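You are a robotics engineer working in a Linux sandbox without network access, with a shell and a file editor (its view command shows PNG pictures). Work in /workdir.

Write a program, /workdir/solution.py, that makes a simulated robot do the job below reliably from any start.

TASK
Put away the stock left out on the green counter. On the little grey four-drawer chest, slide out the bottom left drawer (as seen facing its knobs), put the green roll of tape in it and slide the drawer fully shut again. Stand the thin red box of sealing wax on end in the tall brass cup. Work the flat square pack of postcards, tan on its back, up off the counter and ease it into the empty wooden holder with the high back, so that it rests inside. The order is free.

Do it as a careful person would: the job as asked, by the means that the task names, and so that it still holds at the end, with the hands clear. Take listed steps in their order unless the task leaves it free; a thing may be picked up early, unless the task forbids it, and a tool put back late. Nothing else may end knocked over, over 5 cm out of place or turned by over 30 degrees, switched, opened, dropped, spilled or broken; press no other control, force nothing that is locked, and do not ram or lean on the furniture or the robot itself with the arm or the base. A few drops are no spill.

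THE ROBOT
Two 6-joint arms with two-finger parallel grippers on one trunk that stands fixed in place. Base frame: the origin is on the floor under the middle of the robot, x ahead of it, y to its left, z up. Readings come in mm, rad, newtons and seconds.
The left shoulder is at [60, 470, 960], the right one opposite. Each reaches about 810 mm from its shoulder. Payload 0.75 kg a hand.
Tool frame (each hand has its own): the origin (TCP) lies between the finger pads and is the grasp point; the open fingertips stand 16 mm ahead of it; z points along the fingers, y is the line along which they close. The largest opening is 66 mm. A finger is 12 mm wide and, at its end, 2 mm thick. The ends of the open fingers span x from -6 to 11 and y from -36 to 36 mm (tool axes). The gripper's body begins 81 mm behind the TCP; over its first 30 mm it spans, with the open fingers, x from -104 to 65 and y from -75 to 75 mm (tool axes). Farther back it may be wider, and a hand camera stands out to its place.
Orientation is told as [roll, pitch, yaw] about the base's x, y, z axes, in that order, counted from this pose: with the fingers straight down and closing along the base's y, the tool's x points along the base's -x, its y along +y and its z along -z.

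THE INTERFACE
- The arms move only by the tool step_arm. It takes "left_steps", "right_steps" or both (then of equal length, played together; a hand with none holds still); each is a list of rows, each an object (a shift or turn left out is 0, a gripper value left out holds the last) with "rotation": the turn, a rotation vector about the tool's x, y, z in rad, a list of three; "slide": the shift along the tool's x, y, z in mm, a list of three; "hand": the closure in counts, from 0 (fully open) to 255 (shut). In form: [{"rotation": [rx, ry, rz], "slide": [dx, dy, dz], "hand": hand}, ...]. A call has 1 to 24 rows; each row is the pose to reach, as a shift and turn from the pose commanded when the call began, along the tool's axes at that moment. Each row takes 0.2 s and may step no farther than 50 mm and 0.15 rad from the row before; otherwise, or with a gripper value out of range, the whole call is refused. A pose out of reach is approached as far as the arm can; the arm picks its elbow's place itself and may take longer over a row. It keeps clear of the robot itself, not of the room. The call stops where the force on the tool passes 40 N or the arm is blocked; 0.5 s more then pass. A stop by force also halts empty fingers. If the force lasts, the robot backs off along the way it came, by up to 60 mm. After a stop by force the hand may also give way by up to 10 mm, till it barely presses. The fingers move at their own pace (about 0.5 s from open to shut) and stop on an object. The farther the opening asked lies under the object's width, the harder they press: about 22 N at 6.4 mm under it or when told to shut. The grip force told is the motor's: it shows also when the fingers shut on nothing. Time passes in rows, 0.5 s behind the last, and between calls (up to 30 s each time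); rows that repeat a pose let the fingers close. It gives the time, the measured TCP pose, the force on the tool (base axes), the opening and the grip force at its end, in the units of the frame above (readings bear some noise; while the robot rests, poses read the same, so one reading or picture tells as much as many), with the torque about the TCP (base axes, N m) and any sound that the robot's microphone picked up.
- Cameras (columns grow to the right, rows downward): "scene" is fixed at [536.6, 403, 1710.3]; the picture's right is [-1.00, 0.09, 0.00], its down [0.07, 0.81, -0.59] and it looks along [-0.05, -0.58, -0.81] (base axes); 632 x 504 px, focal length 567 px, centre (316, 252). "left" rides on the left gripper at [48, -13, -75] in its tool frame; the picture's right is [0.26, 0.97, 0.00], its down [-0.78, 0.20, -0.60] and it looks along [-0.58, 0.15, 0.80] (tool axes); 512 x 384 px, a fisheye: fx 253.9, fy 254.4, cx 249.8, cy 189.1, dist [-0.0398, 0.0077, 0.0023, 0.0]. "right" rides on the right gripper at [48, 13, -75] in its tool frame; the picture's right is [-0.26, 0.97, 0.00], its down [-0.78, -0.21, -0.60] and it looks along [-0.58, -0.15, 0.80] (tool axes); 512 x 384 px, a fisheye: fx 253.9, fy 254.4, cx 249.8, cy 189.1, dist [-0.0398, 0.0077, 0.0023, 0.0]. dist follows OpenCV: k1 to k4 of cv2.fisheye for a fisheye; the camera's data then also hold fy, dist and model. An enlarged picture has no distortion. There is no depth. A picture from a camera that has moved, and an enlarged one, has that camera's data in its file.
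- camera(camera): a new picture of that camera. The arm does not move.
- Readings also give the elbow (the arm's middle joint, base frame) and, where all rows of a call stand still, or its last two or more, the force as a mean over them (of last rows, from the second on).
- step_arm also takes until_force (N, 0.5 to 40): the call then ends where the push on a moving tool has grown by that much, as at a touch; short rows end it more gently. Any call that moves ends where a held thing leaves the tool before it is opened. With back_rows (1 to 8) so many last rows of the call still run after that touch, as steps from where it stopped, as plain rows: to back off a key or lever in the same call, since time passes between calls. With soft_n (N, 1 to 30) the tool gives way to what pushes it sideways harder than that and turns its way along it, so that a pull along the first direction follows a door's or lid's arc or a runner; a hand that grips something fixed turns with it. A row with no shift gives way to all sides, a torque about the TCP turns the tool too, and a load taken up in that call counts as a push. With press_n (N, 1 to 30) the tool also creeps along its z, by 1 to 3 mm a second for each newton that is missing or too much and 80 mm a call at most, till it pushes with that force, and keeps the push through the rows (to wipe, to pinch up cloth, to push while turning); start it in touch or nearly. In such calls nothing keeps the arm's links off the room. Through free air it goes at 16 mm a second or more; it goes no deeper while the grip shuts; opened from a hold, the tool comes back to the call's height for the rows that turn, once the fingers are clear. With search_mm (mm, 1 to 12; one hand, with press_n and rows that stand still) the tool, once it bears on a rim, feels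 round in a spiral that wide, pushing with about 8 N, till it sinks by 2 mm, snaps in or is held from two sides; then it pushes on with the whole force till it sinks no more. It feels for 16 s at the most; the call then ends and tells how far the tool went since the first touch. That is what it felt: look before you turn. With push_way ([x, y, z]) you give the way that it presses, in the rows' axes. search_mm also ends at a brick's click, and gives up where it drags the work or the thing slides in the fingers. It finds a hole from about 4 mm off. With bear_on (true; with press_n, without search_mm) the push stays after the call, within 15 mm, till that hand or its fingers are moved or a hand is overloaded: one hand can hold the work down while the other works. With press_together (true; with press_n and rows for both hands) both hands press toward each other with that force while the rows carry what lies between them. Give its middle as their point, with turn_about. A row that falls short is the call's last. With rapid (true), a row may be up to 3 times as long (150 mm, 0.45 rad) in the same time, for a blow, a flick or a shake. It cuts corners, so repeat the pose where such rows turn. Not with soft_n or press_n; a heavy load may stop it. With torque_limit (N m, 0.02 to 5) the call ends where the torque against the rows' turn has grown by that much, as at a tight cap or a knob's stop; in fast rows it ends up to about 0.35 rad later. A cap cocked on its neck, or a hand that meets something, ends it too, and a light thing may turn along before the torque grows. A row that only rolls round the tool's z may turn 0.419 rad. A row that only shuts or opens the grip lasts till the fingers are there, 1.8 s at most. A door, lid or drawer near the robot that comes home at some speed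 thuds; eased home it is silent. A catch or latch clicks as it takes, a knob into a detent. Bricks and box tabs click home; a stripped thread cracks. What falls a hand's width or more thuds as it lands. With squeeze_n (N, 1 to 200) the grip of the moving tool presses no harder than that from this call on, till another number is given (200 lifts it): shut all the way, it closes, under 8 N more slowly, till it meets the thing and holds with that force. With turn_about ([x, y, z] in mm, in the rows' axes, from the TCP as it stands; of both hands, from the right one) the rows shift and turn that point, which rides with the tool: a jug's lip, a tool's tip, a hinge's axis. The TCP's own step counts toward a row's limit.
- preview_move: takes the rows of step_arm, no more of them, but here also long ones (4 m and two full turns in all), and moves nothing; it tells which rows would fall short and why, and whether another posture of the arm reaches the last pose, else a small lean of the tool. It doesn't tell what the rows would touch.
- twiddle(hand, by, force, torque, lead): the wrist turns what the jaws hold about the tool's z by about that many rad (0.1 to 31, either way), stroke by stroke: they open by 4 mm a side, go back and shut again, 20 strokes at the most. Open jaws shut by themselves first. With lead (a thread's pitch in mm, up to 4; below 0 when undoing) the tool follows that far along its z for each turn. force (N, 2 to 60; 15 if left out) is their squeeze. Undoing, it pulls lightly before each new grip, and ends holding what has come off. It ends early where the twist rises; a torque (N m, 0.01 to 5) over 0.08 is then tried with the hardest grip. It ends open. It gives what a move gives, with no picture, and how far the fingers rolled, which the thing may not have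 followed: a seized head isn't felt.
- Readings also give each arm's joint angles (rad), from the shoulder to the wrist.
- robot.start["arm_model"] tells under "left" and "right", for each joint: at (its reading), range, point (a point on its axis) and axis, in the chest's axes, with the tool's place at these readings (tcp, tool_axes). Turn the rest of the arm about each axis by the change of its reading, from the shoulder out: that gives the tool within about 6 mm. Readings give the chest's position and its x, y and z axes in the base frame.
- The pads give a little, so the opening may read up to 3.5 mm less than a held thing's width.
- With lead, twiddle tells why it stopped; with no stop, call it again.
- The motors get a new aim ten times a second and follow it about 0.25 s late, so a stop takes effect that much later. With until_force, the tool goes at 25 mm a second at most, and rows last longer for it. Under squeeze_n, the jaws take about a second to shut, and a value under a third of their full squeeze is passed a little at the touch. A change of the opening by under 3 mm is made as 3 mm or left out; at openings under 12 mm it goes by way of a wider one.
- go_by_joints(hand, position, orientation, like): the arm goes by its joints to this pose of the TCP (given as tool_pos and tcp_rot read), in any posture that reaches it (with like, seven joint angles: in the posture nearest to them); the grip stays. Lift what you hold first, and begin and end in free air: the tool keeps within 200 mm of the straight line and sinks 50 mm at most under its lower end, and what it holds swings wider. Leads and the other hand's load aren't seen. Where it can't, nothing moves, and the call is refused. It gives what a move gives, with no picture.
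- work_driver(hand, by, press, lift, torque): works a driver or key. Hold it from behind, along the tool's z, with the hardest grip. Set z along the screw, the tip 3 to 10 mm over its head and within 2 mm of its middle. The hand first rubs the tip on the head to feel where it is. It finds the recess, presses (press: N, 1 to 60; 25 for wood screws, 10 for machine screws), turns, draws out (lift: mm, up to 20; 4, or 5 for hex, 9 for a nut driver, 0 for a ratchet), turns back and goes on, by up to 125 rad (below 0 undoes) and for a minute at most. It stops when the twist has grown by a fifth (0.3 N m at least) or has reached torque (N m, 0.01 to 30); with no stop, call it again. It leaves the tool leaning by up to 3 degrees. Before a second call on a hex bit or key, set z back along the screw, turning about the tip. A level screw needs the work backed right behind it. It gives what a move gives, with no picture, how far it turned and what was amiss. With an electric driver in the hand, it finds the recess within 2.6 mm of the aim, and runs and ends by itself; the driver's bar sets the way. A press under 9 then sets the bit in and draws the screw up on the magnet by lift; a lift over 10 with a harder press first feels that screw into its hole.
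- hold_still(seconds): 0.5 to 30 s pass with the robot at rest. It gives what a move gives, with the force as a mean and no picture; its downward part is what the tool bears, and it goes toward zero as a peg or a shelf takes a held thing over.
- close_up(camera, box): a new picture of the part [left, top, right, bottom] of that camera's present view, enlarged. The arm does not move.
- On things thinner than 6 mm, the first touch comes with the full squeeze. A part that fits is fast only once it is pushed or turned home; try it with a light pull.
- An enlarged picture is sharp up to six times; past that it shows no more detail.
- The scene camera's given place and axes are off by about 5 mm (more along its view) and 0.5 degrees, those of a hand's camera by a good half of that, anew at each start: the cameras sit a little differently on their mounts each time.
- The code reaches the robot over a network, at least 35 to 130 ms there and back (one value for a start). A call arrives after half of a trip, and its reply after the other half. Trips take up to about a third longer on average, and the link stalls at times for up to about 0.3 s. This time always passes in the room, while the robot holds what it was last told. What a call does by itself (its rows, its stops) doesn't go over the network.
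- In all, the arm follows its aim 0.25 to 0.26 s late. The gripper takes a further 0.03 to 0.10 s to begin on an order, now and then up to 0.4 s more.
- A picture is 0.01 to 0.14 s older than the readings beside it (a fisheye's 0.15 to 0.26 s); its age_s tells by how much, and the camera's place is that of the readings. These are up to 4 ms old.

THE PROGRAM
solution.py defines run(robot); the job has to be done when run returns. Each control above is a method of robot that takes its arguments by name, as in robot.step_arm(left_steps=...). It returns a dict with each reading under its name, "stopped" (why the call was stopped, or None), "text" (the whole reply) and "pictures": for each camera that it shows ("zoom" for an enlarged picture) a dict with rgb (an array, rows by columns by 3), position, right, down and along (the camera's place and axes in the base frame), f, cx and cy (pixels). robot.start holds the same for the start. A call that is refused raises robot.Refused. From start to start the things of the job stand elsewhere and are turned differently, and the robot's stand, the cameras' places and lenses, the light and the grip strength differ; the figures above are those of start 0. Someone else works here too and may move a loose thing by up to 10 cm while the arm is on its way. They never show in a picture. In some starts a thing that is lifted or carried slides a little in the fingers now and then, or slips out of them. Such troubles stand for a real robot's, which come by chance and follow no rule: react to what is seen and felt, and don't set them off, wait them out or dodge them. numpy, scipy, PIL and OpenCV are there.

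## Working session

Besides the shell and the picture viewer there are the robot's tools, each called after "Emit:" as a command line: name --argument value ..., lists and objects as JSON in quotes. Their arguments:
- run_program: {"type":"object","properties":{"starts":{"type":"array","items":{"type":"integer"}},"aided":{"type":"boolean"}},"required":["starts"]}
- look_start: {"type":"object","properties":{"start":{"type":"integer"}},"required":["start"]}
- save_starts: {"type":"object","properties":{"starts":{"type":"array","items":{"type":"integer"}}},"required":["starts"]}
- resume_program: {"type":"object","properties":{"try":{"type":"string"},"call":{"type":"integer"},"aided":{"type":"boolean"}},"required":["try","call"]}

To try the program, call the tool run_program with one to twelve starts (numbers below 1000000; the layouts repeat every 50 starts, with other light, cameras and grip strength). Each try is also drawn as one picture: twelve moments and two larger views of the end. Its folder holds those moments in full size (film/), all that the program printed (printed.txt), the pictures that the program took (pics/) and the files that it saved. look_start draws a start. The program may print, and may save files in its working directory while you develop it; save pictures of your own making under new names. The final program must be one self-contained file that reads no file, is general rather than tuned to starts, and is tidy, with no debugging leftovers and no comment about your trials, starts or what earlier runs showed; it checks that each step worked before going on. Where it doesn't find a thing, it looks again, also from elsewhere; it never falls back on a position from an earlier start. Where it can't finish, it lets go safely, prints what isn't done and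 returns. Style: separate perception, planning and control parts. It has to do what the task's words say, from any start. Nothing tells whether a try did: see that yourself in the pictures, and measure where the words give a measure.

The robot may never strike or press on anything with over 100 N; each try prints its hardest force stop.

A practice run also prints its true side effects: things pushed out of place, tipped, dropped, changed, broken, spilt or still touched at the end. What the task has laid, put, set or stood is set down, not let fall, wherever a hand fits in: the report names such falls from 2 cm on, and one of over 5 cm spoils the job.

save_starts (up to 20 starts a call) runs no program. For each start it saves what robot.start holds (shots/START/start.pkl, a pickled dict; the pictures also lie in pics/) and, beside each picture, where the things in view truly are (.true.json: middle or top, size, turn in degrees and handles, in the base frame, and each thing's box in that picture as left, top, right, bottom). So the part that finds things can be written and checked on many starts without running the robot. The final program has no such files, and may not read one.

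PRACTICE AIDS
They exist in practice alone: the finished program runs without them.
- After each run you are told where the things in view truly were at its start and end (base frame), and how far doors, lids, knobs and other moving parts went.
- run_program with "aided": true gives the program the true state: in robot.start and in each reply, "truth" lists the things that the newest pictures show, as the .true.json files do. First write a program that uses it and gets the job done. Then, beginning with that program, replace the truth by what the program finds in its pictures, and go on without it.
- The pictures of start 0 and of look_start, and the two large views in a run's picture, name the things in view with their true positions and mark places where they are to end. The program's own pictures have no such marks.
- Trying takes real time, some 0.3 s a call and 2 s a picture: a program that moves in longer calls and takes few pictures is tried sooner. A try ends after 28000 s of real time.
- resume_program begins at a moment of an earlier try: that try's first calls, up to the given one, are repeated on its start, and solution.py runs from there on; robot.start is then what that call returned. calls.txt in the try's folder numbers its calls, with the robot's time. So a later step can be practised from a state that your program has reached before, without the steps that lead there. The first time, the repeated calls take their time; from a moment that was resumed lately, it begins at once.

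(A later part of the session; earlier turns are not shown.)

```bash
cd /workdir/dev; cat parts/p5*.py parts/p7*.py
```

```text
# ======================================================================================================
# Planning: room to move, and ways through it
# ======================================================================================================

BODY_MARGIN = 8.0
ARM_MARGIN = 15.0
TRAVEL_MARGIN = 22.0
AMPLE = 30.0
JOINT_REACH = np.array([600, 600, 450, 170, 200, 110])
CHANCE = np.random.default_rng(0)


def joint_line(corners, step):
    """Joint angles along straight lines through the corners (the first left out), about a step of the hand apart."""
    return np.concatenate([np.linspace(a, b, int(length((b - a) * JOINT_REACH) / step) + 2)[1:]
                           for a, b in zip(corners, corners[1:])])


def distance_from(belief, name):
    into = inverse(belief[name])
    return lambda points: SHAPES[name].distance(carry(into, points))


class Room:
    """What one arm has to keep clear of, with its fingers opened to a gap and with or without what it holds."""

    def __init__(self, belief, side, gap=None, load=True, ignore=()):
        self.belief, self.side, self.arm = belief, side, ARMS[side]
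        self.flex = from_twist(belief.state(side))
        held = belief.held(side)
        self.balls = self.arm.hand_balls(belief.gap[side] if gap is None else gap)
        self.balls[-len(self.arm.body):, 3] += BODY_MARGIN
        if held and load:
            skin = carry(inverse(belief[side]) @ belief[held], SHAPES[held].skin)
            self.balls = np.r_[self.balls, np.c_[skin, np.zeros(len(skin))]]
        centres, radii = belief.balls(OTHER[side])
        self.obstacles = [ROBOT_STAND.distance]
        if OTHER[side] not in ignore:
            self.obstacles.append(lambda points: (length(points[..., None, :] - centres) - radii).min(-1) - ARM_MARGIN)
        self.obstacles += [distance_from(belief, name) for name in belief.things()
                           if name not in (*ignore, held) and belief.parent(name) not in ignore]

    def joints(self, tools):
        return self.arm.solve(tools @ inverse(self.flex))

    def clearance(self, q):
        """The least distance from anything, for each row of joint angles."""
        links, link_radii = self.arm.link_balls(q)
        centres = np.concatenate([links, carry(self.arm.tool(q) @ self.flex, self.balls[:, :3])], -2)
        radii = np.r_[link_radii + BODY_MARGIN, self.balls[:, 3]]
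        middles = centres.mean(0)
        reaches = radii + length(centres - middles).max(0) + AMPLE
        clearance = np.full(len(q), AMPLE)
        for distance in self.obstacles:
            near = distance(middles) < reaches
            if near.any():
                clearance = np.minimum(clearance, (distance(centres[:, near]) - radii[near]).min(-1))
        return clearance

    def ease(self, *stages, margin=0):
        """For each candidate, the least of its stages' clearances over the margin and joint leeways (0.01 rad = 1 mm).

        The stages follow each other, so no joint may have to go the long way round between them.
        """
        joints = [self.joints(tools) for tools in stages]
        ease = 100 * np.min([np.minimum(self.arm.leeway(q), 2.5 - np.abs(q - joints[0]).max(-1)) for q in joints], axis=0)
        for q in joints:
            open_still = np.flatnonzero(ease > 0)
            for first in range(0, len(open_still), 400):
                chunk = open_still[first:first + 400]
                ease[chunk] = np.minimum(ease[chunk], self.clearance(q[chunk]) - margin)
        return ease

    def effort(self, tools):
        """A small cost for the way from where the arm is."""
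        return length((self.joints(tools) - self.belief.links(self.side)) * JOINT_REACH) / 200

    def run(self, tools, ways, margin, most, step=4.0):
        """How far each tool pose can go along its way with this ease; below zero if it lacks that from the start."""
        spare = self.ease(tools, margin=margin)
        run, going = np.minimum(spare, 0), np.flatnonzero(spare > 0)
        for distance in np.arange(step, most + step, step):
            ahead = self.ease(pose(distance * ways[going]) @ tools[going], margin=margin)
            run[going] += step * spare[going] / (spare[going] - np.minimum(ahead, 0))
            spare[going] = ahead
            going = going[ahead > 0]
        return run

    def route(self, goal):
        """Corners of a free way in joint space from where the arm is to the goal; straight if that will do."""
        start = self.belief.links(self.side)
        ways = [[start, goal]]
        for spread, count in itertools.product((0.12, 0.25, 0.45), (1, 2)):
            for _ in range(60):
                mixes = np.sort(CHANCE.uniform(0, 1, (count, 1)), axis=0)
                vias = start + (goal - start) * mixes + spread * (CHANCE.normal(size=(count, 6)) - np.eye(6)[1])
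                if self.arm.leeway(vias).min() > 0:
                    ways.append([start, *vias, goal])
        ways.sort(key=lambda corners: length(np.diff(corners, axis=0) * JOINT_REACH).sum())
        ends = self.clearance(np.array([start, goal]))
        for corners in ways:
            path = joint_line(corners, 25)
            from_ends = length((path[:, None] - [start, goal]) * JOINT_REACH)
            if (self.clearance(path) > np.minimum((ends - 2 + 0.15 * from_ends).min(1), TRAVEL_MARGIN)).all():
                return corners
        raise Setback(f"the {self.side} arm has no free way")


def optimise(merit, bounds, rounds=10, count=160):
    """The best values within their bounds and their merit, by the cross-entropy method; merit takes an array of each."""
    low, high = np.transpose(bounds)
    samples = CHANCE.uniform(low, high, (8 * count, len(low)))
    for _ in range(rounds):
        merits = merit(*samples.T)
        best = samples[np.argsort(-merits)[:count // 8]]
        fresh = CHANCE.multivariate_normal(best[:count // 16].mean(0), 1.5 * np.atleast_2d(np.cov(best.T)), count)
        samples = np.r_[best[:count // 16], np.clip(fresh, low, high)]
    return merits.max(), best[0]


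def best_plan(what, merit, bounds, *choices, least=0):
    """The choices and values, in that order, with the most merit, which has to pass the least."""
    outcomes = [(*optimise(functools.partial(merit, *chosen), bounds), chosen) for chosen in itertools.product(*choices)]
    most, values, chosen = max(outcomes, key=lambda outcome: outcome[0])
    if most <= least:
        raise NoRoom(f"there is no room to {what}")
    return (*chosen, *values)


def rated(ease, cost, enough=8.0):
    """Merit of a candidate: more for ease up to enough, less for cost, and not above zero without room."""
    return np.where(ease > 0, np.maximum(100 + 2 * np.minimum(ease, enough) - cost, 1), ease)


def heading_to(side, point):
    return azimuth(point - ARMS[side].shoulder)


def backed(tools, distance):
    return tools @ shift(z=-distance)


def raised(poses, height):
    return shift(z=height) @ poses


def pinch(depth=0):
    """The tool's pose from a point that lies between its pads, this far behind the fingertips."""
    return shift(-3.5, 0, depth - FINGERTIP)


# ======================================================================================================
# Control: one arm and its gripper
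# ======================================================================================================

STILL = np.array([1, 1.5, 2, 3, 3, 6]) / 1000
GENTLE_ROW = np.array([20, 12, 12, 30, 30, 40]) / 1000
TWIST_WEIGHTS = np.array([1, 1, 1, 40, 40, 40])
MOST_ROWS = 24
EMPTY_GAP = 3.0
HELD_UP = 16.0


class Hand:
    """Moves an arm so that its tool, as the belief has it, goes where it is told.

    The joints stick: each rests off its command, to one side after moving up and to the other after moving
    down. Commands lead by that lag, which is learnt as the arm goes, and by the play of the gears.
    """

    def __init__(self, robot, belief, side):
        self.robot, self.belief, self.side, self.arm = robot, belief, side, ARMS[side]
        self.reply, self.command, self.lag_error = robot.start, None, np.zeros((2, 6))
        self.resting = self.gripping = False
        self._anchor()

    @property
    def tool(self):
        return self.belief[self.side]

    @property
    def gap(self):
        return self.belief.gap[self.side]

    def room(self, **how):
        return Room(self.belief, self.side, **how)

    def travel(self, tool):
        """Goes to a pose by any free way."""
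        room = self.room()
        self._follow(joint_line(room.route(room.joints(tool)), 40), gently=False)

    def move(self, *tools, step=6.0, within=2.0):
        """Goes straight through the poses and trims the last one; within=None is for moves that touch things."""
        tools = (self.tool, *tools)
        path = self.room().joints(np.concatenate([between(a, b, step) for a, b in zip(tools, tools[1:])]))
        if self.arm.leeway(path).min() < -0.09:
            raise Setback(f"the {self.side} arm cannot reach")
        self._follow(path, learn=within is not None)
        for _ in range(0 if within is None else 4):
            links = self.belief.links(self.side)
            error = TWIST_WEIGHTS * to_twist(inverse(self.tool) @ tools[-1])
            if length(error) < within:
                break
            if length(error) > HELD_UP:
                raise Setback(f"the {self.side} arm is held up")
            effects = TWIST_WEIGHTS[:, None] * adjoint(inverse(self.tool)) @ self.arm.jacobian(links)
            change = np.linalg.pinv(effects * [1, 0, 0, 1, 1, 1], rcond=1e-3) @ error
            if length(effects @ change - error) > 0.75 * within:
                change = path[-1] - links
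            self._follow([links + change])

    def open(self, gap=FULL_GAP, rows=2):
        """Opens or narrows the fingers to a gap, the more slowly the more rows it takes."""
        gaps, self.gripping = np.linspace(self.gap, gap, rows + 1)[1:], False
        self._call([{"hand": int(np.clip(255 * (1 - part / FULL_GAP), 0, 255))} for part in gaps], squeeze_n=200)

    def shut(self, force=200):
        """Shuts the fingers and gives the gap at which they stop."""
        self.gripping = True
        self._call([{"hand": 255}] * 3, squeeze_n=force)
        return self.gap

    def _lag(self, motors, ways):
        up, down = self.arm.dead_band(motors) + self.lag_error
        return (up + down) / 2 + ways * (up - down) / 2

    def _follow(self, path, gently=True, learn=True):
        """Runs through true joint angles."""
        belief, side = self.belief, self.side
        reached, motors, ways = belief.links(side), belief.motors[side], np.zeros(6)
        turning, commands, self.resting = motors, [self.arm.solve(self.command)], False
        for goal in path:
            change = goal - reached
            moving = (np.abs(change) > STILL) | (np.sign(change) == ways)
            turning = np.where(moving & (np.sign(change) == -ways), motors, turning)
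            reached, ways = np.where(moving, goal, reached), np.where(moving, np.sign(change), ways)
            motors = np.where(moving, goal - belief.state(side + " joints") + belief.play(side) * ways, motors)
            commands.append(motors - self._lag(motors, ways))
        if gently:
            rows = int((np.abs(commands[-1] - commands[-2]) / GENTLE_ROW).max()) + 2
            commands[-2:] = np.linspace(commands[-2], commands[-1], rows)
        belief.moved(side, turning)
        self._drive(commands[1:])
        if gently and learn:
            self.lag_error += 0.5 * np.clip(belief.motors[side] - motors, -0.012, 0.012) * [ways > 0, ways < 0]

    def _drive(self, commands):
        tools = [self.command]
        for tool in self.arm.tool(np.array(commands)):
            distance, angle = apart(tools[-1], tool)
            tools += list(between(tools[-1], tool, 28)) if distance > 48 or angle > 0.14 else [tool]
        for first in range(1, len(tools), MOST_ROWS):
            batch = tools[first:first + MOST_ROWS]
            twists = [to_twist(inverse(self.command) @ tool) for tool in batch]
            self._call([{"slide": twist[:3].tolist(), "rotation": twist[3:].tolist()} for twist in twists])
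            self.command = batch[-1]
            for side in ARMS:
                if self.belief.held(side) and self.belief.gap[side] < EMPTY_GAP:
                    raise Slipped(f"the {self.belief.held(side)} has slipped out")

    def _call(self, rows, **options):
        self._read(self.robot.step_arm(**{self.side + "_steps": rows}, **options))
        stopped = "out of reach" if "out of reach" in self.reply["text"] else self.reply["stopped"]
        if stopped:
            self._anchor()
            raise (Slipped if "left the tool" in stopped else Setback)(f"the {self.side} arm was stopped: {stopped}")

    def _anchor(self):
        """Gives the arm a known command under which it stays where it is."""
        motors = self.belief.motors[self.side]
        self.command = self.arm.tool(motors - self._lag(motors, 0))
        orientation = Rotation.from_matrix(self.command[:3, :3] @ FINGERS_DOWN).as_euler("xyz")
        try:
            self._read(self.robot.go_by_joints(hand=self.side, position=self.command[:3, 3].tolist(),
                                               orientation=orientation.tolist(), like=self.reply[self.side + "_joint angles"]))
        except self.robot.Refused:
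            self.command = self.arm.tool(motors)

    def _read(self, reply):
        self.reply = reply
        for side, arm in ARMS.items():
            self.belief.moved(side, arm.from_reading(reply[side + "_joint angles"]))
            self.belief.gap[side] = reply[side + "_opening"]
```

```bash
cd /workdir/dev; cat parts/p6*.py
```

```text
# ======================================================================================================
# Planning: where to hold each thing and how to bring it to its place
# ======================================================================================================

# The arm, its tool's pose in the thing's frame, the gap to come with and the width that the fingers will meet.
Grasp = collections.namedtuple("Grasp", "side grip gap width")

STAND_OFF = 60.0
KNOB_GAP, DRAG_GAP = 26.0, 50.0
PACK_GRIP_DEPTH = 17.0
PACK_OVERHANG = 27.0
PACK_FOOT, PACK_TIPPING_LEAN = 16.0, 12.0
WAX_ENDS = [spin(2, end) @ spin(0, face) for end in (90, -90) for face in range(0, 360, 90)]
PACK_EDGES = [spin(2, edge) @ spin(0, face) for edge in range(0, 360, 90) for face in (0, 180)]


def half_size(half, frame):
    return np.abs(half @ frame[:3, :3])


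def plan_rest(belief, side):
    """A pose out of the other arm's way, from which the hand's camera overlooks the counter."""
    room, sign = Room(belief, side, ignore=[OTHER[side]]), ARMS[side].sign

    def tool(x, y, z):
        return shift(x, -sign * y, z) @ aim(20 * sign, 70)

    def merit(x, y, z):
        return rated(room.ease(tool(x, y, z)), (abs(x - 260) + abs(y - 290) + abs(z - 1100)) / 10, AMPLE)

    return tool(*best_plan("rest the arm", merit, [(180, 320), (220, 340), (1030, 1150)]))


def plan_way_out(belief, side):
    """A pose a little away from where the tool is, along the way that gains room fastest."""
    room, tool = Room(belief, side), belief[side]
    ways = np.stack(grid(*[np.linspace(-1, 1, 5)] * 3), -1)
    ways = unit(ways[(length(ways) > 0.9) & (ways[:, 2] >= 0)])
    gains = sum(np.minimum(room.ease(pose(ways * distance) @ tool), distance) / np.sqrt(distance)
                for distance in (3, 6, 12, 20, 32, 50))
    return pose(50 * ways[np.argmax(gains + 2 * ways @ (Z - tool[:3, 2]))]) @ tool


def plan_lookout(belief, point):
    """An arm, an empty one if possible, and a tool pose from which its camera looks down on the point from nearby."""
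    rooms = {side: Room(belief, side, gap=None if belief.held(side) else FULL_GAP, ignore=[OTHER[side]]) for side in ARMS}

    def tool(side, heading, pitch, distance):
        sight = pose(point) @ aim(heading_to(side, point) + heading, pitch)
        return backed(sight, distance) @ spin(1, 12) @ pose(-ARMS[side].camera[:3, 3])

    def merit(side, heading, pitch, distance):
        cost = abs(pitch - 62) / 2 + abs(heading) / 10 + distance / 15 + length(point - ARMS[side].shoulder) / 50
        return rated(rooms[side].ease(tool(side, heading, pitch, distance)), cost + 40 * bool(belief.held(side)), AMPLE)

    side, *values = best_plan("look closely", merit, [(-40, 40), (25, 75), (230, 420)], ARMS)
    return side, tool(side, *values)


def search_spots(belief, name):
    """Points to look at when a thing is missing: where it was last, where it belongs, and all over the counter."""
    known = [other for other in (name, HOMES.get(name, [name])[0]) if other in belief.ties]
    spots = carry(belief["counter"], np.stack(grid((100, 300), (250, 450, 650, 850), [0]), -1))
    return [middle_of(belief, other) for other in dict.fromkeys(known)] + list(spots)


def middle_of(belief, name):
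    return carry(belief[name], SHAPES[name].skin).mean(0)


def plan_put_down(belief, side):
    """A tool pose that lays the held thing on a free spot of the counter where the left arm can take it well."""
    name = belief.held(side)
    hold, front = inverse(belief[name]) @ belief[side], belief["counter"][0, 3]
    opened, loaded = Room(belief, side, gap=belief.gap[side] + 12, load=False), Room(belief, side, ignore=["counter"])
    taker = Room(belief, "left", gap=FULL_GAP, load=False, ignore=[name, "right"])
    bottoms = [np.eye(4), spin(0, 180)] + [spin(1, 90), spin(1, -90)] * (name == "wax")

    def laid(bottom, x, y, heading, tilt):
        level = spin(2, -azimuth((bottom @ hold)[:3, 2])) @ bottom
        turned = spin(2, heading) @ spin(1, np.maximum(tilt, 0)) @ level
        return shift(front + x, y, COUNTER_TOP + 0.5 - carry(turned, SHAPES[name].skin)[..., 2].min(-1)) @ turned

    def merit(bottom, x, y, heading, tilt):
        thing = laid(bottom, x, y, heading, tilt)
        tool, toward = thing @ hold, heading_to("left", thing[:, :3, 3])
        ease = np.minimum(opened.ease(tool, raised(tool, 40), backed(tool, 40), margin=-4), loaded.ease(tool, margin=10))
        taking = backed(pose(thing[:, :3, 3]) @ aim(toward, 40), 55)
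        askew = np.abs(np.sin(np.radians(azimuth(thing[:, :3, 1]) - toward))) * (name == "wax")
        handy = np.clip(taker.ease(taking, backed(taking, STAND_OFF)), -20, 20)
        return rated(ease, np.maximum(tilt, 0) + 30 * askew + (20 - handy) / 2 + abs(y - 70) / 15 + abs(x - 100) / 10)

    bounds = [(75, 130), (-250, 250), (-180, 180), (-30, 60)]
    return laid(*best_plan(f"put the {name} down", merit, bounds, bottoms)) @ hold


# ---- The drawer and the tape

def drawer_at(extension):
    return shift(-np.asarray(extension)) @ DRAWER_SHUT


def drawer_extension(belief):
    return DRAWER_SHUT[0, 3] - belief.within_parent("drawer")[0, 3]


def plan_knob_grasp(belief, extension, least=0):
    sides = [side for side in ARMS if not belief.held(side)]
    rooms = {side: Room(belief, side, gap=KNOB_GAP, ignore=["drawer"]) for side in sides}
    ends = belief["drawer"], belief["chest"] @ drawer_at(extension)

    def grip(heading, pitch):
        return pose(KNOB) @ aim(heading, pitch) @ pinch(5.5)

    def merit(side, heading, pitch):
        stages = [backed(end @ grip(heading, pitch), back) for end in ends for back in (0, STAND_OFF)]
        return rated(rooms[side].ease(*stages), abs(heading) / 2 + abs(pitch - 33) / 4 + (side == "left"))

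    side, *values = best_plan("take the knob", merit, [(-14, 14), (22, 58)], sides, least=least)
    return Grasp(side, grip(*values), KNOB_GAP, 2 * KNOB_RADIUS)


def plan_tape_grasp(belief, least=0, any_arm=False):
    """Across the roll where it lies flat, by its faces where it stands on its rim; the right arm is to post it."""
    tape = belief["tape"]
    flat = abs(tape[2, 2]) > 0.7
    sides = list(ARMS) if any_arm else ["left" if flat else "right"]
    gap, width = (FULL_GAP, 2 * TAPE_OUTER) if flat else (40, 2 * TAPE_HALF)
    rooms = {side: Room(belief, side, gap=gap) for side in sides}

    def tool(side, heading, pitch):
        if flat:
            return pose(tape[:3, 3]) @ aim(heading_to(side, tape[:3, 3]) + heading, pitch) @ pinch(3.5)
        return pose(tape[:3, 3]) @ aim(azimuth(tape[:3, 2]) + 90 * np.sign(heading), pitch) @ pinch(-9)

    def merit(side, heading, pitch):
        grasp = tool(side, heading, pitch)
        ease = np.minimum(rooms[side].ease(grasp, margin=-4), rooms[side].ease(backed(grasp, STAND_OFF), raised(grasp, 40)))
        return rated(ease, abs(pitch - 55) / 5 + abs(heading) / 20)

    side, *values = best_plan("take the tape", merit, [(-100, 100), (35, 90)], sides, least=least)
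    return Grasp(side, inverse(tape) @ tool(side, *values), gap, width)


def plan_handover(belief, giver):
    """Where the giver shows the tape, low over the counter, and how the other hand takes it by its faces."""
    taker, held = OTHER[giver], inverse(belief[giver]) @ belief["tape"]
    outward = azimuth(held[2, :3])
    rooms = Room(belief, giver, ignore=[taker]), Room(belief, taker, gap=40, ignore=[giver, "tape"])
    front = belief["counter"][0, 3]

    def showing(x, y, z, heading, pitch, roll):
        return shift(front + x, y, COUNTER_TOP + z) @ aim(ARMS[giver].sign * heading, pitch, roll)

    def grip(flip, angle):
        return aim(outward + 180 + angle, 0, flip) @ pinch(12 - TAPE_OUTER)

    def merit(flip, angle, x, y, z, *turns):
        giving = showing(x, y, z, *turns)
        taking = giving @ held @ grip(flip, angle)
        ease = np.minimum(rooms[0].ease(giving, backed(giving, 50)), rooms[1].ease(taking, backed(taking, STAND_OFF)))
        return rated(ease, z / 5 + abs(angle) / 4 + np.maximum(130 - x, 0) / 6, 20)

    flip, angle, *values = best_plan("hand the tape over", merit, [(-30, 30), (50, 220), (-120, 120), (50, 200), (20, 110),
                                                                 (5, 85), (-100, 100)], (90, -90))
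    return showing(*values), Grasp(taker, grip(flip, angle), 40, 2 * TAPE_HALF)


def plan_posting(belief, side):
    """Tool poses in the drawer's frame, from above its mouth to as deep in it as the tape can be brought."""
    room, drawer = Room(belief, side, gap=2 * TAPE_HALF + 6), belief["drawer"]
    middle = (inverse(belief[side]) @ belief["tape"])[:3, 3]

    def entry(quarter, x, y, heading, pitch, roll, way_heading, way_pitch):
        way = aim(way_heading, way_pitch)[..., :3, 2]
        return pose(-36 * way) @ shift(x, y, DRAWER_RIM) @ aim(heading, pitch, quarter + roll) @ pose(-middle), way

    def run(*values):
        tool, way = entry(*values)
        return room.run(drawer @ tool, way @ drawer[:3, :3].T, 2.5, 76)

    def merit(*values):
        return (run(*values) - 36) * -entry(*values)[1][..., 2]

    values = best_plan("put the tape into the drawer", merit, [(14, 32), (-10, 10), (-55, 55), (30, 80), (-40, 40),
                                                              (-40, 40), (45, 85)], (-135, -45, 45, 135))
    tool, way = entry(*values)
    return pose(way * np.array([0, 0.3, 1])[:, None] * run(*np.array(values)[:, None])) @ tool


# ---- The wax

WAX_SETTING = [(-75, 75), (0, 12), (0, 12), (0, 12), (0, 30)]


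def wax_into_cup(belief, side, grip, heading, offset, lean, drop, entry_lean):
    """Tool poses from above the cup down into it, and their cost; the grip is counted from the wax's upper end."""
    cup = belief["cup"][:3, 3]
    facing = pose(cup) @ spin(2, heading_to(side, cup))
    level = spin(1, 90) @ grip
    upright = spin(2, heading - azimuth(level[..., :3, 2])) @ shift(z=WAX_HALF[1]) @ level
    foot = CUP_FLOOR + drop + WAX_HALF[2] * np.sin(np.radians(lean))
    stages = [facing @ shift(-offset * part, 0, foot * part + (CUP_HEIGHT + 32) * (1 - part))
              @ spin(1, -lean * part - entry_lean * (1 - part)) @ upright for part in np.linspace(0, 1, 5)]
    return stages, abs(heading) / 40 + offset / 4 + lean / 3 + drop + entry_lean / 12


def wax_ends(belief):
    """Frames of the wax whose x runs along it and whose z points up, or whose x points down if it stands on end."""
    return [end for end in WAX_ENDS if (belief["wax"] @ end)[2, 2] - (belief["wax"] @ end)[2, 0] > 0.6]


def wax_gap(end):
    return min(2 * half_size(WAX_HALF, end)[1] + 28, FULL_GAP)


def wax_grip(end, roll, pitch, along, below):
    x, _, z = half_size(WAX_HALF, end)
    return shift(along - x, 0, z - np.minimum(below, 2 * z - 4)) @ aim(0, pitch, roll) @ pinch()


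def wax_grasp(side, end, *grip):
    return Grasp(side, end @ wax_grip(end, *grip), wax_gap(end), 2 * half_size(WAX_HALF, end)[1])


def wax_grasp_ease(belief, side, end, hold):
    room, tool = Room(belief, side, gap=wax_gap(end)), belief["wax"] @ end @ hold
    return np.minimum(room.ease(tool, margin=-3), room.ease(backed(tool, STAND_OFF), raised(tool, 40)))


def plan_wax_grasp(belief, least=0):
    """Near one end and aslant, so that the same hold will stand the box in the cup."""

    def merit(side, end, roll, pitch, along, below, *setting):
        hold = wax_grip(end, roll, pitch, along, below)
        stages, cost = wax_into_cup(belief, side, hold, *setting)
        ease = np.minimum(wax_grasp_ease(belief, side, end, hold),
                          Room(belief, side, gap=wax_gap(end) - 18, ignore=["wax"]).ease(*stages))
        overlap = np.minimum(along / np.maximum(np.cos(np.radians(pitch)), 0.01), below / np.sin(np.radians(pitch)))
        return rated(ease, cost + np.maximum(24 - overlap, 0) + np.maximum(18 - np.minimum(along, below), 0))

    return wax_grasp(*best_plan("stand the wax in the cup", merit, [(10, 135), (12, 40), (10, 32), *WAX_SETTING],
                                ["left"], wax_ends(belief), (0, 180), least=least)[:6])


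def plan_wax_lift(belief):
    """From above and near the middle, only to move the box."""

    def merit(side, end, roll, pitch, along, below):
        ease = wax_grasp_ease(belief, side, end, wax_grip(end, roll, pitch, along, below))
        return rated(ease, abs(pitch - 80) / 6 + (WAX_HALF[1] - along) / 4 + (26 - below) / 3)

    return wax_grasp(*best_plan("lift the wax", merit, [(30, 90), (20, WAX_HALF[1]), (14, 26)],
                                ARMS, wax_ends(belief), (0, 180)))


def plan_wax_setting(belief, side):
    """Tool poses in the cup's frame that stand the held wax in it."""
    hold = inverse(belief["wax"]) @ belief[side]
    hold = min((inverse(end) @ hold for end in WAX_ENDS), key=lambda grip: grip[0, 3])
    room = Room(belief, side, gap=belief.gap[side] + 10, load=False)
    loaded = Room(belief, side)

    def merit(*setting):
        stages, cost = wax_into_cup(belief, side, hold, *setting)
        return rated(np.minimum(room.ease(*stages), loaded.ease(*stages[:-1], margin=3)), cost + room.effort(stages[0]))

    stages = wax_into_cup(belief, side, hold, *best_plan("stand the wax in the cup", merit, WAX_SETTING))[0]
    return inverse(belief["cup"]) @ np.array(stages)


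# ---- The pack of postcards

PACK_SETTING = [(-35, PACK_TIPPING_LEAN), (-50, PACK_TIPPING_LEAN)]


def near_edge(pack):
    """The pack's frame turned so that z is up and x points from the edge nearest the robot to the far one."""
    return max(PACK_EDGES, key=lambda edge: (pack @ edge)[0, 0] + (pack @ edge)[2, 2])


def pack_in_holder(height, face, lean):
    """In the holder's frame, the pose of a pack that stands with its x down and leans toward the high back."""
    foot = shift(0, PACK_FOOT, HOLDER_FLOOR + PACK_HALF[2] * np.abs(np.sin(np.radians(lean))))
    return foot @ spin(0, -np.asarray(lean)) @ spin(2, face) @ spin(1, 90) @ shift(-height / 2)


def pack_into_holder(height, grip, face, lean, hand_lean):
    """Tool poses that set the pack down at a lean, the gap to open to, and tool poses that then tip it over."""
    standing = pack_in_holder(height, face, lean) @ grip
    setting = [raised(standing, 100), raised(standing, 40), standing]
    slant = np.radians(PACK_TIPPING_LEAN + 8 - np.minimum(hand_lean, lean))
    gap = np.minimum(13 * np.tan(slant) + 2 * PACK_HALF[2] / np.cos(slant) + 12, FULL_GAP)
    tipping = []
    for part in (0, 0.5, 1):
        pack = pack_in_holder(height, face, lean + part * (PACK_TIPPING_LEAN - lean))
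        hand = pack_in_holder(height, face, lean + part * np.minimum(hand_lean - lean, 0))
        front = -np.sign(face)
        tip = pack @ shift(PACK_GRIP_DEPTH - 2 - height / 2, grip[..., 1, 3] + FINGERTIP * grip[..., 1, 2], front * PACK_HALF[2])
        turned = (hand @ grip)[..., :3, :3]
        tipping.append(pose(tip[..., :3, 3] - front * hand[..., :3, 2] * np.asarray(gap / 2)[..., None], turned) @ pinch())
    return setting, gap, tipping


def rate_pack_setting(belief, side, height, grip, face, lean, hand_lean):
    setting, _, tipping = pack_into_holder(height, grip, face, lean, hand_lean)
    holder = belief["holder"]
    ease = np.minimum(Room(belief, side, gap=10, load=False, ignore=["pack"]).ease(*(holder @ tool for tool in setting)),
                      Room(belief, side, gap=26, load=False, ignore=["pack"]).ease(
                          holder @ tipping[-1], backed(holder @ tipping[-1], 40), margin=-4))
    return ease, (PACK_TIPPING_LEAN - lean) / 5 + (PACK_TIPPING_LEAN - np.minimum(hand_lean, lean)) / 5


def plan_pack_drag(belief):
    """An arm, and tool poses with which its fingertips draw the pack along till it juts out over the counter's front."""
    edge = near_edge(belief["pack"])
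    flat, (x, _, z) = belief["pack"] @ edge, half_size(PACK_HALF, edge)
    rooms = {side: Room(belief, side, gap=DRAG_GAP, ignore=["pack"]) for side in ARMS}
    others = [distance_from(belief, name) for name in belief.things() if name not in ("pack", "counter")]
    skin = carry(inverse(edge), SHAPES["pack"].skin)

    def packs(y):
        goal = np.stack(np.broadcast_arrays(belief["counter"][0, 3] + x - PACK_OVERHANG, y, flat[2, 3]), -1)
        return [pose(flat[:3, 3] + part * (goal - flat[:3, 3])) @ spin(2, (1 - part ** 2) * azimuth(flat[:3, 0]))
                for part in np.linspace(0, 1, 6)]

    def tools(side, y, heading, pitch):
        touch = shift(8, 0, z) @ aim(heading_to(side, flat[:3, 3]) + heading, pitch) @ pinch()
        return [pack @ touch for pack in packs(y)]

    def merit(side, y, heading, pitch):
        stages = tools(side, y, heading, pitch)
        free = np.min([distance(carry(pack, skin)).min(-1) for pack in packs(y)[1:] for distance in others], axis=0)
        ease = np.minimum(rooms[side].ease(raised(stages[0], 40), *stages), free + 3)
        return rated(ease, abs(y - flat[1, 3]) / 20 + abs(y + 190) / 15 + abs(heading) / 15 + abs(pitch - 80) / 4)

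    side, *values = best_plan("draw the pack to the edge", merit, [(-330, -60), (-70, 70), (45, 88)], ARMS)
    return side, np.array(tools(side, *values))


def plan_pack_grasp(belief, least=0):
    """A grasp that hooks one finger under the overhang, and the tool's pose in the pack's frame once it is shut."""
    edge = near_edge(belief["pack"])
    flat, (x, _, z) = belief["pack"] @ edge, half_size(PACK_HALF, edge)

    def hold(roll, angle, depth=PACK_GRIP_DEPTH):
        return shift(depth - x) @ aim(angle, 0, roll) @ pinch()

    def gap(tilt):
        return (PACK_GRIP_DEPTH * np.sin(np.radians(tilt)) + 2 * z) / np.cos(np.radians(tilt)) + 18

    def hook(roll, angle, tilt):
        return shift(-x, 0, -z) @ spin(1, tilt) @ shift(x, 0, gap(tilt) / 2 - 6) @ hold(roll, angle)

    def merit(side, roll, face, angle, tilt, *setting):
        ease, cost = rate_pack_setting(belief, side, 2 * x, hold(roll, angle), face, *setting)
        grasp = flat @ hook(roll, angle, tilt)
        reaching = Room(belief, side, gap=36, ignore=["pack"]).ease(grasp, backed(grasp, 35), raised(grasp, 80), margin=-4)
        return rated(np.minimum(ease, reaching), cost + abs(angle) / 8 + tilt / 4)

    side, roll, _, angle, tilt, *_ = best_plan("take the pack", merit, [(-50, 50), (8, 45), *PACK_SETTING],
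                                               ["right"], (90, -90), (90, -90), least=least)
    lifted = shift(x, 0, -z) @ spin(1, tilt) @ shift(-x, 0, z) @ hold(roll, angle)
    return Grasp(side, edge @ hook(roll, angle, tilt), gap(tilt), 2 * z), edge @ lifted, edge @ hold(roll, angle)


def plan_pack_setting(belief, side):
    """In the holder's frame: see pack_into_holder."""
    hold = inverse(belief["pack"]) @ belief[side]
    edge = min(PACK_EDGES, key=lambda edge: (inverse(edge) @ hold)[0, 3])
    height, grip = 2 * half_size(PACK_HALF, edge)[0], inverse(edge) @ hold

    def merit(*setting):
        return rated(*rate_pack_setting(belief, side, height, grip, *setting))

    return pack_into_holder(height, grip, *best_plan("stand the pack in the holder", merit, PACK_SETTING, (90, -90)))
```

```bash
cd /workdir/dev; sed -n 130,382p parts/p3*.py
```

```text
class View:
    """One picture with its lens, the parts of it that the robot covers, and its edges."""

    TURNS = 12

    def __init__(self, camera, picture, belief):
        self.camera, self.rgb = camera, np.asarray(picture["rgb"])
        self.focal = np.array([picture["f"], picture.get("fy", picture["f"])])
        self.centre = np.array([picture["cx"], picture["cy"]])
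        self.fisheye = picture["dist"] if picture.get("model") == "fisheye" else None
        self.size = np.array(self.rgb.shape[1::-1])
        red, green, blue = np.log(self.rgb.astype(np.float32) + 15).transpose(2, 0, 1)
        self.tones = np.dstack([(red + green + blue) / 3, 2 * (red - green), blue - (red + green) / 2])
        self.pose = belief[camera + " camera"]
        self.blind = self._blind_parts(belief)
        self._edge_distances, self._nearness = None, {}

    def project(self, points):
        local = (points - self.pose[:3, 3]) @ self.pose[:3, :3]
        if self.fisheye is None:
            return self.centre + self.focal * local[..., :2] / np.maximum(local[..., 2:], 1)
        angle = np.arctan2(length(local[..., :2]), local[..., 2])[..., None]
        bent = angle * (1 + sum(k * angle ** (2 * n + 2) for n, k in enumerate(self.fisheye)))
        return self.centre + self.focal * bent * unit(local[..., :2])

    def slopes(self, points):
        """How each point's pixel moves with the point, as points x 2 x 3."""
        return np.stack([self.project(points + 0.1 * axis) - self.project(points) for axis in (X, Y, Z)], -1) / 0.1

    def normals(self, points, ways):
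        along = unit(self.project(points + 0.5 * ways) - self.project(points))
        return along[..., ::-1] * [-1, 1]

    def lookup(self, image, pixels):
        column, row = np.moveaxis(np.clip(np.rint(pixels), 0, self.size - 1).astype(int), -1, 0)
        return image[row, column]

    def shows(self, points):
        return ~self.lookup(self.blind, self.project(points))

    def pixel_size(self, point):
        return length(point - self.pose[:3, 3]) / self.focal[0]

    def silhouette(self, shape, where):
        """A mask of the pixels that a thing covers."""
        mask = np.zeros(self.rgb.shape[:2], np.uint8)
        points = carry(where, shape.skin)
        points = points[(points - self.pose[:3, 3]) @ self.pose[:3, 2] > 0]
        if len(points) > 2:
            cv2.fillConvexPoly(mask, cv2.convexHull(np.clip(self.project(points), -5000, 5000).astype(np.int32)), 1)
        return mask > 0

    def _blind_parts(self, belief):
        blind = np.zeros(self.rgb.shape[:2], np.uint8)
        for side in ARMS:
            if side == self.camera:
                self._draw_fingers(blind, belief[side], belief.gap[side])
                continue
            for centre, radius in zip(*belief.balls(side)):
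                if (centre - self.pose[:3, 3]) @ self.pose[:3, 2] > radius:
                    middle = np.clip(self.project(centre), -5000, 5000).astype(int)
                    cv2.circle(blind, tuple(middle.tolist()), int((radius + 2) / self.pixel_size(centre)), 1, -1)
        if self.fisheye is not None:
            rows, columns = np.indices(blind.shape)
            blind[np.hypot(columns - self.centre[0], rows - self.centre[1]) > 268] = 1
        blind[[0, -1]] = blind[:, [0, -1]] = 1
        return cv2.dilate(blind, np.ones((7, 7), np.uint8)) > 0

    def _draw_fingers(self, blind, tool, gap):
        corners = np.array([(x, y + gap / 2, z) for z, *xy in FINGER for x in xy[:2] for y in xy[2:]])
        mix = np.linspace(0, 1, 6)[:, None, None, None]
        for sign, first in itertools.product((1, -1), range(0, len(corners) - 4, 4)):
            piece = corners[first:first + 8] * [1, sign, 1]
            cloud = (piece[:, None] * mix + piece * (1 - mix)).reshape(-1, 3)
            cv2.fillConvexPoly(blind, cv2.convexHull(np.rint(self.project(carry(tool, cloud))).astype(np.int32)), 1)

    def edges_across(self, points, normals, reach):
        """Offsets and strengths of the edges met along each point's normal, within the reach in pixels."""
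        steps = np.arange(-reach - 3, reach + 3.01, 0.5)
        pixels, profile = self.project(points), 0
        for aside in (-1.5, 0, 1.5):
            path = (pixels + aside * normals[:, ::-1] * [1, -1])[:, None] + steps[:, None] * normals[:, None]
            profile = profile + cv2.remap(self.tones, path.astype(np.float32), None, cv2.INTER_LINEAR,
                                          borderMode=cv2.BORDER_REPLICATE) / 3
        taps = np.arange(-4, 5) / 2
        kernel = taps * np.exp(-taps ** 2)
        change = length(cv2.filter2D(profile, -1, (kernel / (kernel @ taps))[None].astype(np.float32)))
        before, here, after = change[:, 5:-7], change[:, 6:-6], change[:, 7:-5]
        peak = (here > before) & (here >= after)
        offsets = steps[6:-6] + peak * 0.25 * (before - after) / np.minimum(before - 2 * here + after, -1e-9)
        return offsets, peak * here ** 2 / (here ** 2 + 0.04 ** 2)

    def edge_match(self, pixels, normals, spread):
        """For each pixel, how much nearer than usual an edge with that normal lies."""
        spread = int(np.clip(round(spread), 2, 12))
        if spread not in self._nearness:
            near = np.exp(-0.5 * (self._distances() / spread) ** 2)
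            near -= np.array([cv2.blur(layer, (12 * spread + 1,) * 2) for layer in near])
            self._nearness[spread] = near * ~self.blind
        layer = np.rint(np.arctan2(normals[:, 1], normals[:, 0]) / np.pi * self.TURNS).astype(int) % self.TURNS
        column, row = np.moveaxis(np.clip(np.rint(pixels), 0, self.size - 1).astype(int), -1, 0)
        return self._nearness[spread][layer, row, column]

    def _distances(self):
        if self._edge_distances is None:
            smooth = cv2.GaussianBlur(self.tones, (0, 0), 0.9)
            dx, dy = cv2.Sobel(smooth, cv2.CV_32F, 1, 0) / 8, cv2.Sobel(smooth, cv2.CV_32F, 0, 1) / 8
            xx, xy, yy = (dx * dx).sum(2), (dx * dy).sum(2), (dy * dy).sum(2)
            angle = np.arctan2(2 * xy, xx - yy) / 2
            strength = np.sqrt((xx + yy + np.hypot(xx - yy, 2 * xy)) / 2)
            rows, columns = np.indices(angle.shape, np.float32)
            edge = strength > 0.03
            for sign in (1, -1):
                edge &= strength >= cv2.remap(strength, columns + sign * np.cos(angle), rows + sign * np.sin(angle),
                                              cv2.INTER_LINEAR)
            layers = [edge & (np.cos(2 * (angle - k * np.pi / self.TURNS)) > np.cos(0.5)) for k in range(self.TURNS)]
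            self._edge_distances = np.array([cv2.distanceTransform((~layer).astype(np.uint8), cv2.DIST_L2, 3)
                                             for layer in layers])
        return self._edge_distances


# ======================================================================================================
# Perception: fitting the models to a picture
# ======================================================================================================

MODEL_DOUBT = np.array([0.4] * 3 + [0.003] * 3)
FEWEST_POINTS = 8


def own_outline(view, shape, where, spacing=5):
    """A thing's edge points and directions that it doesn't hide itself, about so many pixels apart."""
    eye = carry(inverse(where), [view.pose[:3, 3]])[0]
    step = 12 if shape is SHAPES["counter"] else max(2.0, spacing * view.pixel_size(where[:3, 3]))
    points, ways = shape.outline(eye, step)
    facing = ~shape.hides(points, eye)
    points, ways = carry(where, points[facing]), ways[facing] @ where[:3, :3].T
    strides = length(view.project(points + step * ways) - view.project(points)) / (0.6 * spacing)
    kept = np.diff(np.cumsum(np.minimum(strides, 1)) // 1, prepend=0) > 0
    return points[kept], ways[kept]


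def uncovered(view, points, places, but):
    """Which points no other thing hides."""
    free = np.ones(len(points), bool)
    for name, where in places.items():
        if name != but:
            local = carry(inverse(where), np.r_[points + Z, [view.pose[:3, 3]]])
            free &= ~SHAPES[name].hides(local[:-1], local[-1])
    return free


class Sighting:
    """The edges of one thing, or of a camera's own fingers, as the belief expects them in a picture."""

    def __init__(self, belief, view, name, places):
        self.name, self.support = name, 0.0
        self.roughness = (MODEL_DOUBT * (3 if name == "counter" else 1)) ** 2
        where, motion = belief.frame(name)
        points, ways = own_outline(view, finger_shape(belief.gap[name]) if name in ARMS else SHAPES[name], where)
        seen = uncovered(view, points, places, name) & (name in ARMS or view.shows(points))
        self.share = seen.sum() / max(len(seen), 1)
        self.points, self.normals = points[seen], view.normals(points[seen], ways[seen])
        if len(self.points) >= FEWEST_POINTS:
            middle = self.points.mean(0)
            slopes = view.slopes(self.points)
            self.flow = np.concatenate([slopes, np.cross((self.points - middle)[:, None], slopes)], -1)
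            self.link = adjoint(pose(-middle)) @ (motion - belief.frame(view.camera + " camera")[1])

    def rate(self, matches):
        """Sets the support from each point's match; edges must be borne out in both directions of the picture."""
        spread = self.normals.T @ self.normals + 2 * np.eye(2)
        borne = (self.normals.T * matches) @ self.normals + 2 * matches.mean() * np.eye(2)
        self.support = np.sqrt(matches.mean() * max(np.linalg.eigvals(np.linalg.solve(spread, borne)).real.min(), 0))


def sightings(belief, view, names):
    view.pose = belief[view.camera + " camera"]
    places = belief.places()
    found = [Sighting(belief, view, name, places) for name in names]
    return [sighting for sighting in found if len(sighting.points) >= FEWEST_POINTS]


def fit(belief, view, names, guess=0, reaches=(7, 4, 2)):
    """Updates the belief so that the named things' edges meet the picture's; gives their sightings."""
    prior, size = belief.mean.copy(), len(belief.mean)
    belief.mean += guess
    for reach in reaches:
        parts = sightings(belief, view, names)
        edges = [view.edges_across(part.points, part.normals, reach + 2) for part in parts]
        rows = [np.einsum("pi,pij->pj", part.normals, part.flow) for part in parts]
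        twists = np.zeros((len(parts), 6))
        for width in np.geomspace(reach / 2, max(reach / 4, 0.7), 4):
            information, pull, terms = np.zeros((size, size)), np.zeros(size), []
            for part, (offsets, strengths), row, twist in zip(parts, edges, rows, twists):
                match = strengths * np.exp(-0.5 * ((offsets - (row @ twist)[:, None]) / width) ** 2)
                best = np.arange(len(row)), match.argmax(1)
                part.rate(match[best])
                weight = match[best] / (match[best] + 0.15) / 1.5 ** 2
                stiffness = row.T @ (row * weight[:, None])
                softened = inverse(np.eye(6) + stiffness * part.roughness)
                terms.append((softened @ stiffness, softened @ row.T @ (weight * offsets[best])))
                information += part.link.T @ terms[-1][0] @ part.link
                pull += part.link.T @ terms[-1][1]
            system = np.eye(size) + belief.cov @ information
            step = np.linalg.solve(system, belief.cov @ pull + prior - belief.mean)
            twists = [part.link @ step + part.roughness * (force - stiffness @ part.link @ step)
                      for part, (stiffness, force) in zip(parts, terms)]
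        belief.mean += step
    cov = np.linalg.solve(system, belief.cov)
    belief.cov = (cov + cov.T) / 2
    view.pose = belief[view.camera + " camera"]
    return {part.name: part for part in parts}


def rough_guesses(belief, view, names, count=3):
    """Changes of state that bring the edges near the picture's, sought where the belief is least sure."""
    parts = sightings(belief, view, names)
    if not parts:
        return [0]
    flow = np.concatenate([part.flow[::2] @ part.link for part in parts])
    pixels = np.concatenate([view.project(part.points[::2]) for part in parts])
    normals = np.concatenate([part.normals[::2] for part in parts])
    variances, axes = np.linalg.eigh(belief.cov)
    root = axes * np.sqrt(np.maximum(variances, 0))
    _, spreads, ways = np.linalg.svd(flow.reshape(-1, len(root)) @ root / np.sqrt(len(flow)), full_matrices=False)
    if spreads[0] < 1.5:
        return [0]
    counts = np.minimum(np.rint(3 * spreads[:3] / 4.5), 10)
    sigmas = np.stack(grid(*(np.arange(-n, n + 1) * 3 / max(n, 1) for n in counts)), -1)
    changes = root @ ways[:3].T
    scores = view.edge_match(pixels + np.einsum("pij,gj->gpi", flow @ changes, sigmas), normals, 4).mean(1)
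    scores -= 0.004 * (sigmas ** 2).sum(1)
    guesses = []
    while len(guesses) < count and scores.max() > -1:
        best = sigmas[scores.argmax()]
        guesses.append(changes @ best)
        scores[length((sigmas - best) * spreads[:3]) < 9] = -1
    return guesses


def best_fit(belief, view, names):
    """Fits from several rough guesses and keeps the fit that most edges bear out."""
    before, outcomes = belief.save(), []
    for guess in rough_guesses(belief, view, names):
        belief.restore(before)
        parts = fit(belief, view, names, guess)
        outcomes.append((sum((part.support - 0.2) * len(part.points) for part in parts.values()), parts, belief.save()))
    _, parts, after = max(outcomes, key=lambda outcome: outcome[0])
    belief.restore(after)
    view.pose = belief[view.camera + " camera"]
    return parts
```

```bash
cd /workdir/dev; cat harness.py 2>/dev/null | head -150; ls; cat st.py; sed -n 1,60p show.py
```

```text
# ---- dev harness: logs only
import pickle as _pk, copy as _cp, time as _tm, traceback as _tb
_LOG = []; _TRUTH = {}; _OUT = None
np.set_printoptions(precision=1, suppress=True, linewidth=200)
def say(*a, loud=False):
    global _OUT
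    _OUT = _OUT or open('out.txt', 'w')
    print(*a, file=_OUT, flush=True)
    if loud: print(*a)
class _Rec:
    def __init__(s, robot):
        s._r = robot; s.start = robot.start; s.Refused = robot.Refused; s.n = 0; s._note(robot.start)
    def _note(s, r):
        for t in r.get('truth') or []: _TRUTH[t['name'] + ('_top' if 'top' in t else '')] = t
    def __getattr__(s, k):
        def f(**kw):
            r = getattr(s._r, k)(**kw); s.n += 1; s._note(r)
            _LOG.append(dict(kind='call', n=s.n, call=k, kw=kw, r={a: b for a, b in r.items() if a != 'pictures'}))
            if r.get('stopped') or 'out of reach' in r['text'] or 'sound' in r['text'].lower():
                say('  !', s.n, k, r.get('stopped'), [l for l in r['text'].split('\n') if 'reach' in l or 'sound' in l.lower()])
            return r
        return f
_N = {'chest': ('small drawer chest', 67.5), 'holder': ('postcard box', 41.25), 'pack': ('postcard pack', 0), 'wax': ('sealing wax box', 0), 'cup': ('brass cup', 50), 'tape': ('washi tape roll', 0)}
def _errs(b):
    o = []
    for k, (n, z) in _N.items():
        if b.knows(k) and n in _TRUTH: o.append(f"{k[0:2]}{(carry(b[k], [[0, 0, z]])[0] - _TRUTH[n]['centre']).round().astype(int).tolist()}".replace(' ', ''))
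    return ' '.join(o)
_view_init = View.__init__
def _vi(s, camera, picture, belief):
    _view_init(s, camera, picture, belief); s.picture = picture
View.__init__ = _vi
def _wrap_look(name):
    old = getattr(Eyes, name)
    def f(s, views, *a, **k):
        if getattr(s, '_in', 0): return old(s, views, *a, **k)
        b0 = _cp.deepcopy(s.belief); t = _tm.time(); s._in = 1
        try: ev = old(s, views, *a, **k)
        finally: s._in = 0
        n = sum(e['kind'] == 'look' for e in _LOG)
        _LOG.append(dict(kind='look', i=n, fn=name, before=b0, after=_cp.deepcopy(s.belief), pics=[(v.camera, v.picture) for v in views], args=([[tuple(p) for p in x] if name == 'locate' and isinstance(x, list) else x for x in a], k), truth=dict(_TRUTH), tumbled=set(s.tumbled)))
        say(f'look {n} call {s.robot.n} {name}', [v.camera for v in views], f'{_tm.time() - t:.1f}s', {k: round(float(v), 2) for k, v in ev.items()} if isinstance(ev, dict) else ev if name != 'locate' else (a[0], len(a[1]), round(float(ev), 2), str(s.belief.ties[a[0]][1] @ from_twist(s.belief.state(a[0])) @ [0, 0, 0, 1])), s.belief.missing or '', _errs(s.belief))
        return ev
    setattr(Eyes, name, f)
for _n in ('take_in', 'track', 'locate'):
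    if hasattr(Eyes, _n): _wrap_look(_n)
_follow = Hand._follow
def _fo(s, path, gently=True, learn=True):
    try: _follow(s, path, gently, learn)
    finally:
        goal = s.arm.tool(path[-1]); now = s.arm.tool(s.belief.links(s.side))
        say(f'  {s.side[0]} {s.robot.n} rows {len(path)} to', goal[:3, 3], 'err', now[:3, 3] - goal[:3, 3], 'F', np.round(s.reply[s.side + '_ft_force']), 'gap', s.gap, '' if learn else 'touch')
Hand._follow = _fo
_sb = Setback.__init__
def _sbi(s, *a): _sb(s, *a); say('SETBACK', *a)
Setback.__init__ = _sbi
_bp = best_plan
def best_plan(what, merit, bounds, *ch, **kw):
    t = _tm.time(); v = _bp(what, merit, bounds, *ch, **kw); m = merit(*v[:len(ch)], *np.array(v[len(ch):])[:, None])[0]
    say(f'PLAN {what}: {m:.0f}', [x if isinstance(x, str) else round(float(x)) for x in v if not isinstance(x, np.ndarray)], f'{_tm.time() - t:.1f}s'); return v
def _trace(cls, name):
    old = getattr(cls, name)
    def f(s, *a, **k):
        if name not in ('insist', 'holding', 'rest', 'awaits', 'open', 'attempt', 'work', 'withdraw', 'grip', 'take', 'check_load'): say(f'== {name}', *[x if isinstance(x, (str, int, float)) else getattr(x, 'side', '') for x in a], f'(call {s.robot.n})')
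        r = old(s, *a, **k)
        if name == 'shut': say('   gap', s.gap)
        return r
    setattr(cls, name, f)
for _n in ('shut', 'open'): _trace(Hand, _n)
for _n in vars(Job).copy():
    if not _n.startswith('_') and callable(getattr(Job, _n)): _trace(Job, _n)
def _harness(fn):
    def run(robot):
        try: fn(_Rec(robot))
        except Exception as x: say(_tb.format_exc()); print('CRASH', repr(x))
        finally:
            for e in _LOG:
                for k in ('before', 'after'):
                    if k in e: e[k] = e[k].__dict__
            _pk.dump(_LOG, open('log.pkl', 'wb'))
    return run
__pycache__
build.py
cache
cam.py
common.py
dv.py
ed.py
exp1.py
exp2.py
exp3.py
fl.py
good_011.py
harness.py
main.py
mf.py
mont.py
parts
pl.py
py
rk.py
show.py
sm.py
sol.py
st.py
tl.py
trk.py
"""st.py runs... : support and colour share of rightly placed things"""
from dv import *
from show import looks
R=[]
for run in sys.argv[1:]:
  for e in looks(run):
    if e['fn']!='take_in' or not e['args'][0] or not e['args'][0][0]: continue
    b=e['after']; views=[View(c,p,b) for c,p in e['pics']]; S=Search(b,views)
    for name in COLOURS:
        if not b.knows(name) or b.parent(name): continue
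        for v in views:
            sv=b.save(); s=fit(b,v,[name],reaches=(5,2)).get(name)
            if s is not None and S.tones[v] is not None and s.share>0.7 and len(s.points)>20:
                pts=carry(b[name],SHAPES[name].paint); pts=pts[v.shows(pts)&uncovered(v,pts,b.places(),name)]
                if len(pts)>2: R.append((run,name,v.camera!='scene',s.support,v.lookup(S.coloured(v,name),v.project(pts)).mean(),v.lookup(S.tones[v],v.project(pts))))
            b.restore(sv)
pickle.dump(R,open('/tmp/st.pkl','wb'))
for name in COLOURS:
  for hand in (False,True):
    r=[x for x in R if x[1]==name and x[2]==hand]; T=np.concatenate([x[5] for x in r])
    print(name,'hand' if hand else 'scene',len(r),'support',np.percentile([x[3] for x in r],[3,10,50]),'colour',np.percentile([x[4] for x in r],[3,10,50]),'tones',np.percentile(T,3,axis=0),np.percentile(T,97,axis=0))
"""show.py RUN out.png cols scale look[:k]... [raw] : overlays of logged looks"""
from dv import *
def load(run):
    L=pickle.load(open(f'/workdir/runs/{run}/log.pkl','rb'))
    for e in L:
        for k in ('before','after'):
            if k in e: b=Belief.__new__(Belief); b.__dict__=e[k]; e[k]=b
    return L
def looks(run): return [e for e in load(run) if e['kind']=='look']
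if __name__=='__main__':
    run,out,cols,sc=sys.argv[1:5]; sc=float(sc); LL=looks(run); ims=[];lab=[]
    a=sys.argv[5:]; raw='raw' in a; when='before' if 'before' in a else 'after'
    for w in [x for x in a if x[0].isdigit()]:
        i,_,k=w.partition(':'); e=LL[int(i)]
        for j,(cam,pic) in enumerate(e['pics']):
            if k and int(k)!=j: continue
            v=View(cam,pic,e[when]); s2=sc*512/v.rgb.shape[1]
            ims.append(cv2.resize(v.rgb,None,fx=s2,fy=s2,interpolation=cv2.INTER_CUBIC) if raw else draw(e[when],v,s2)); lab.append(f'{i}:{j} {cam}')
    save(out,mont(ims,int(cols),lab))
```

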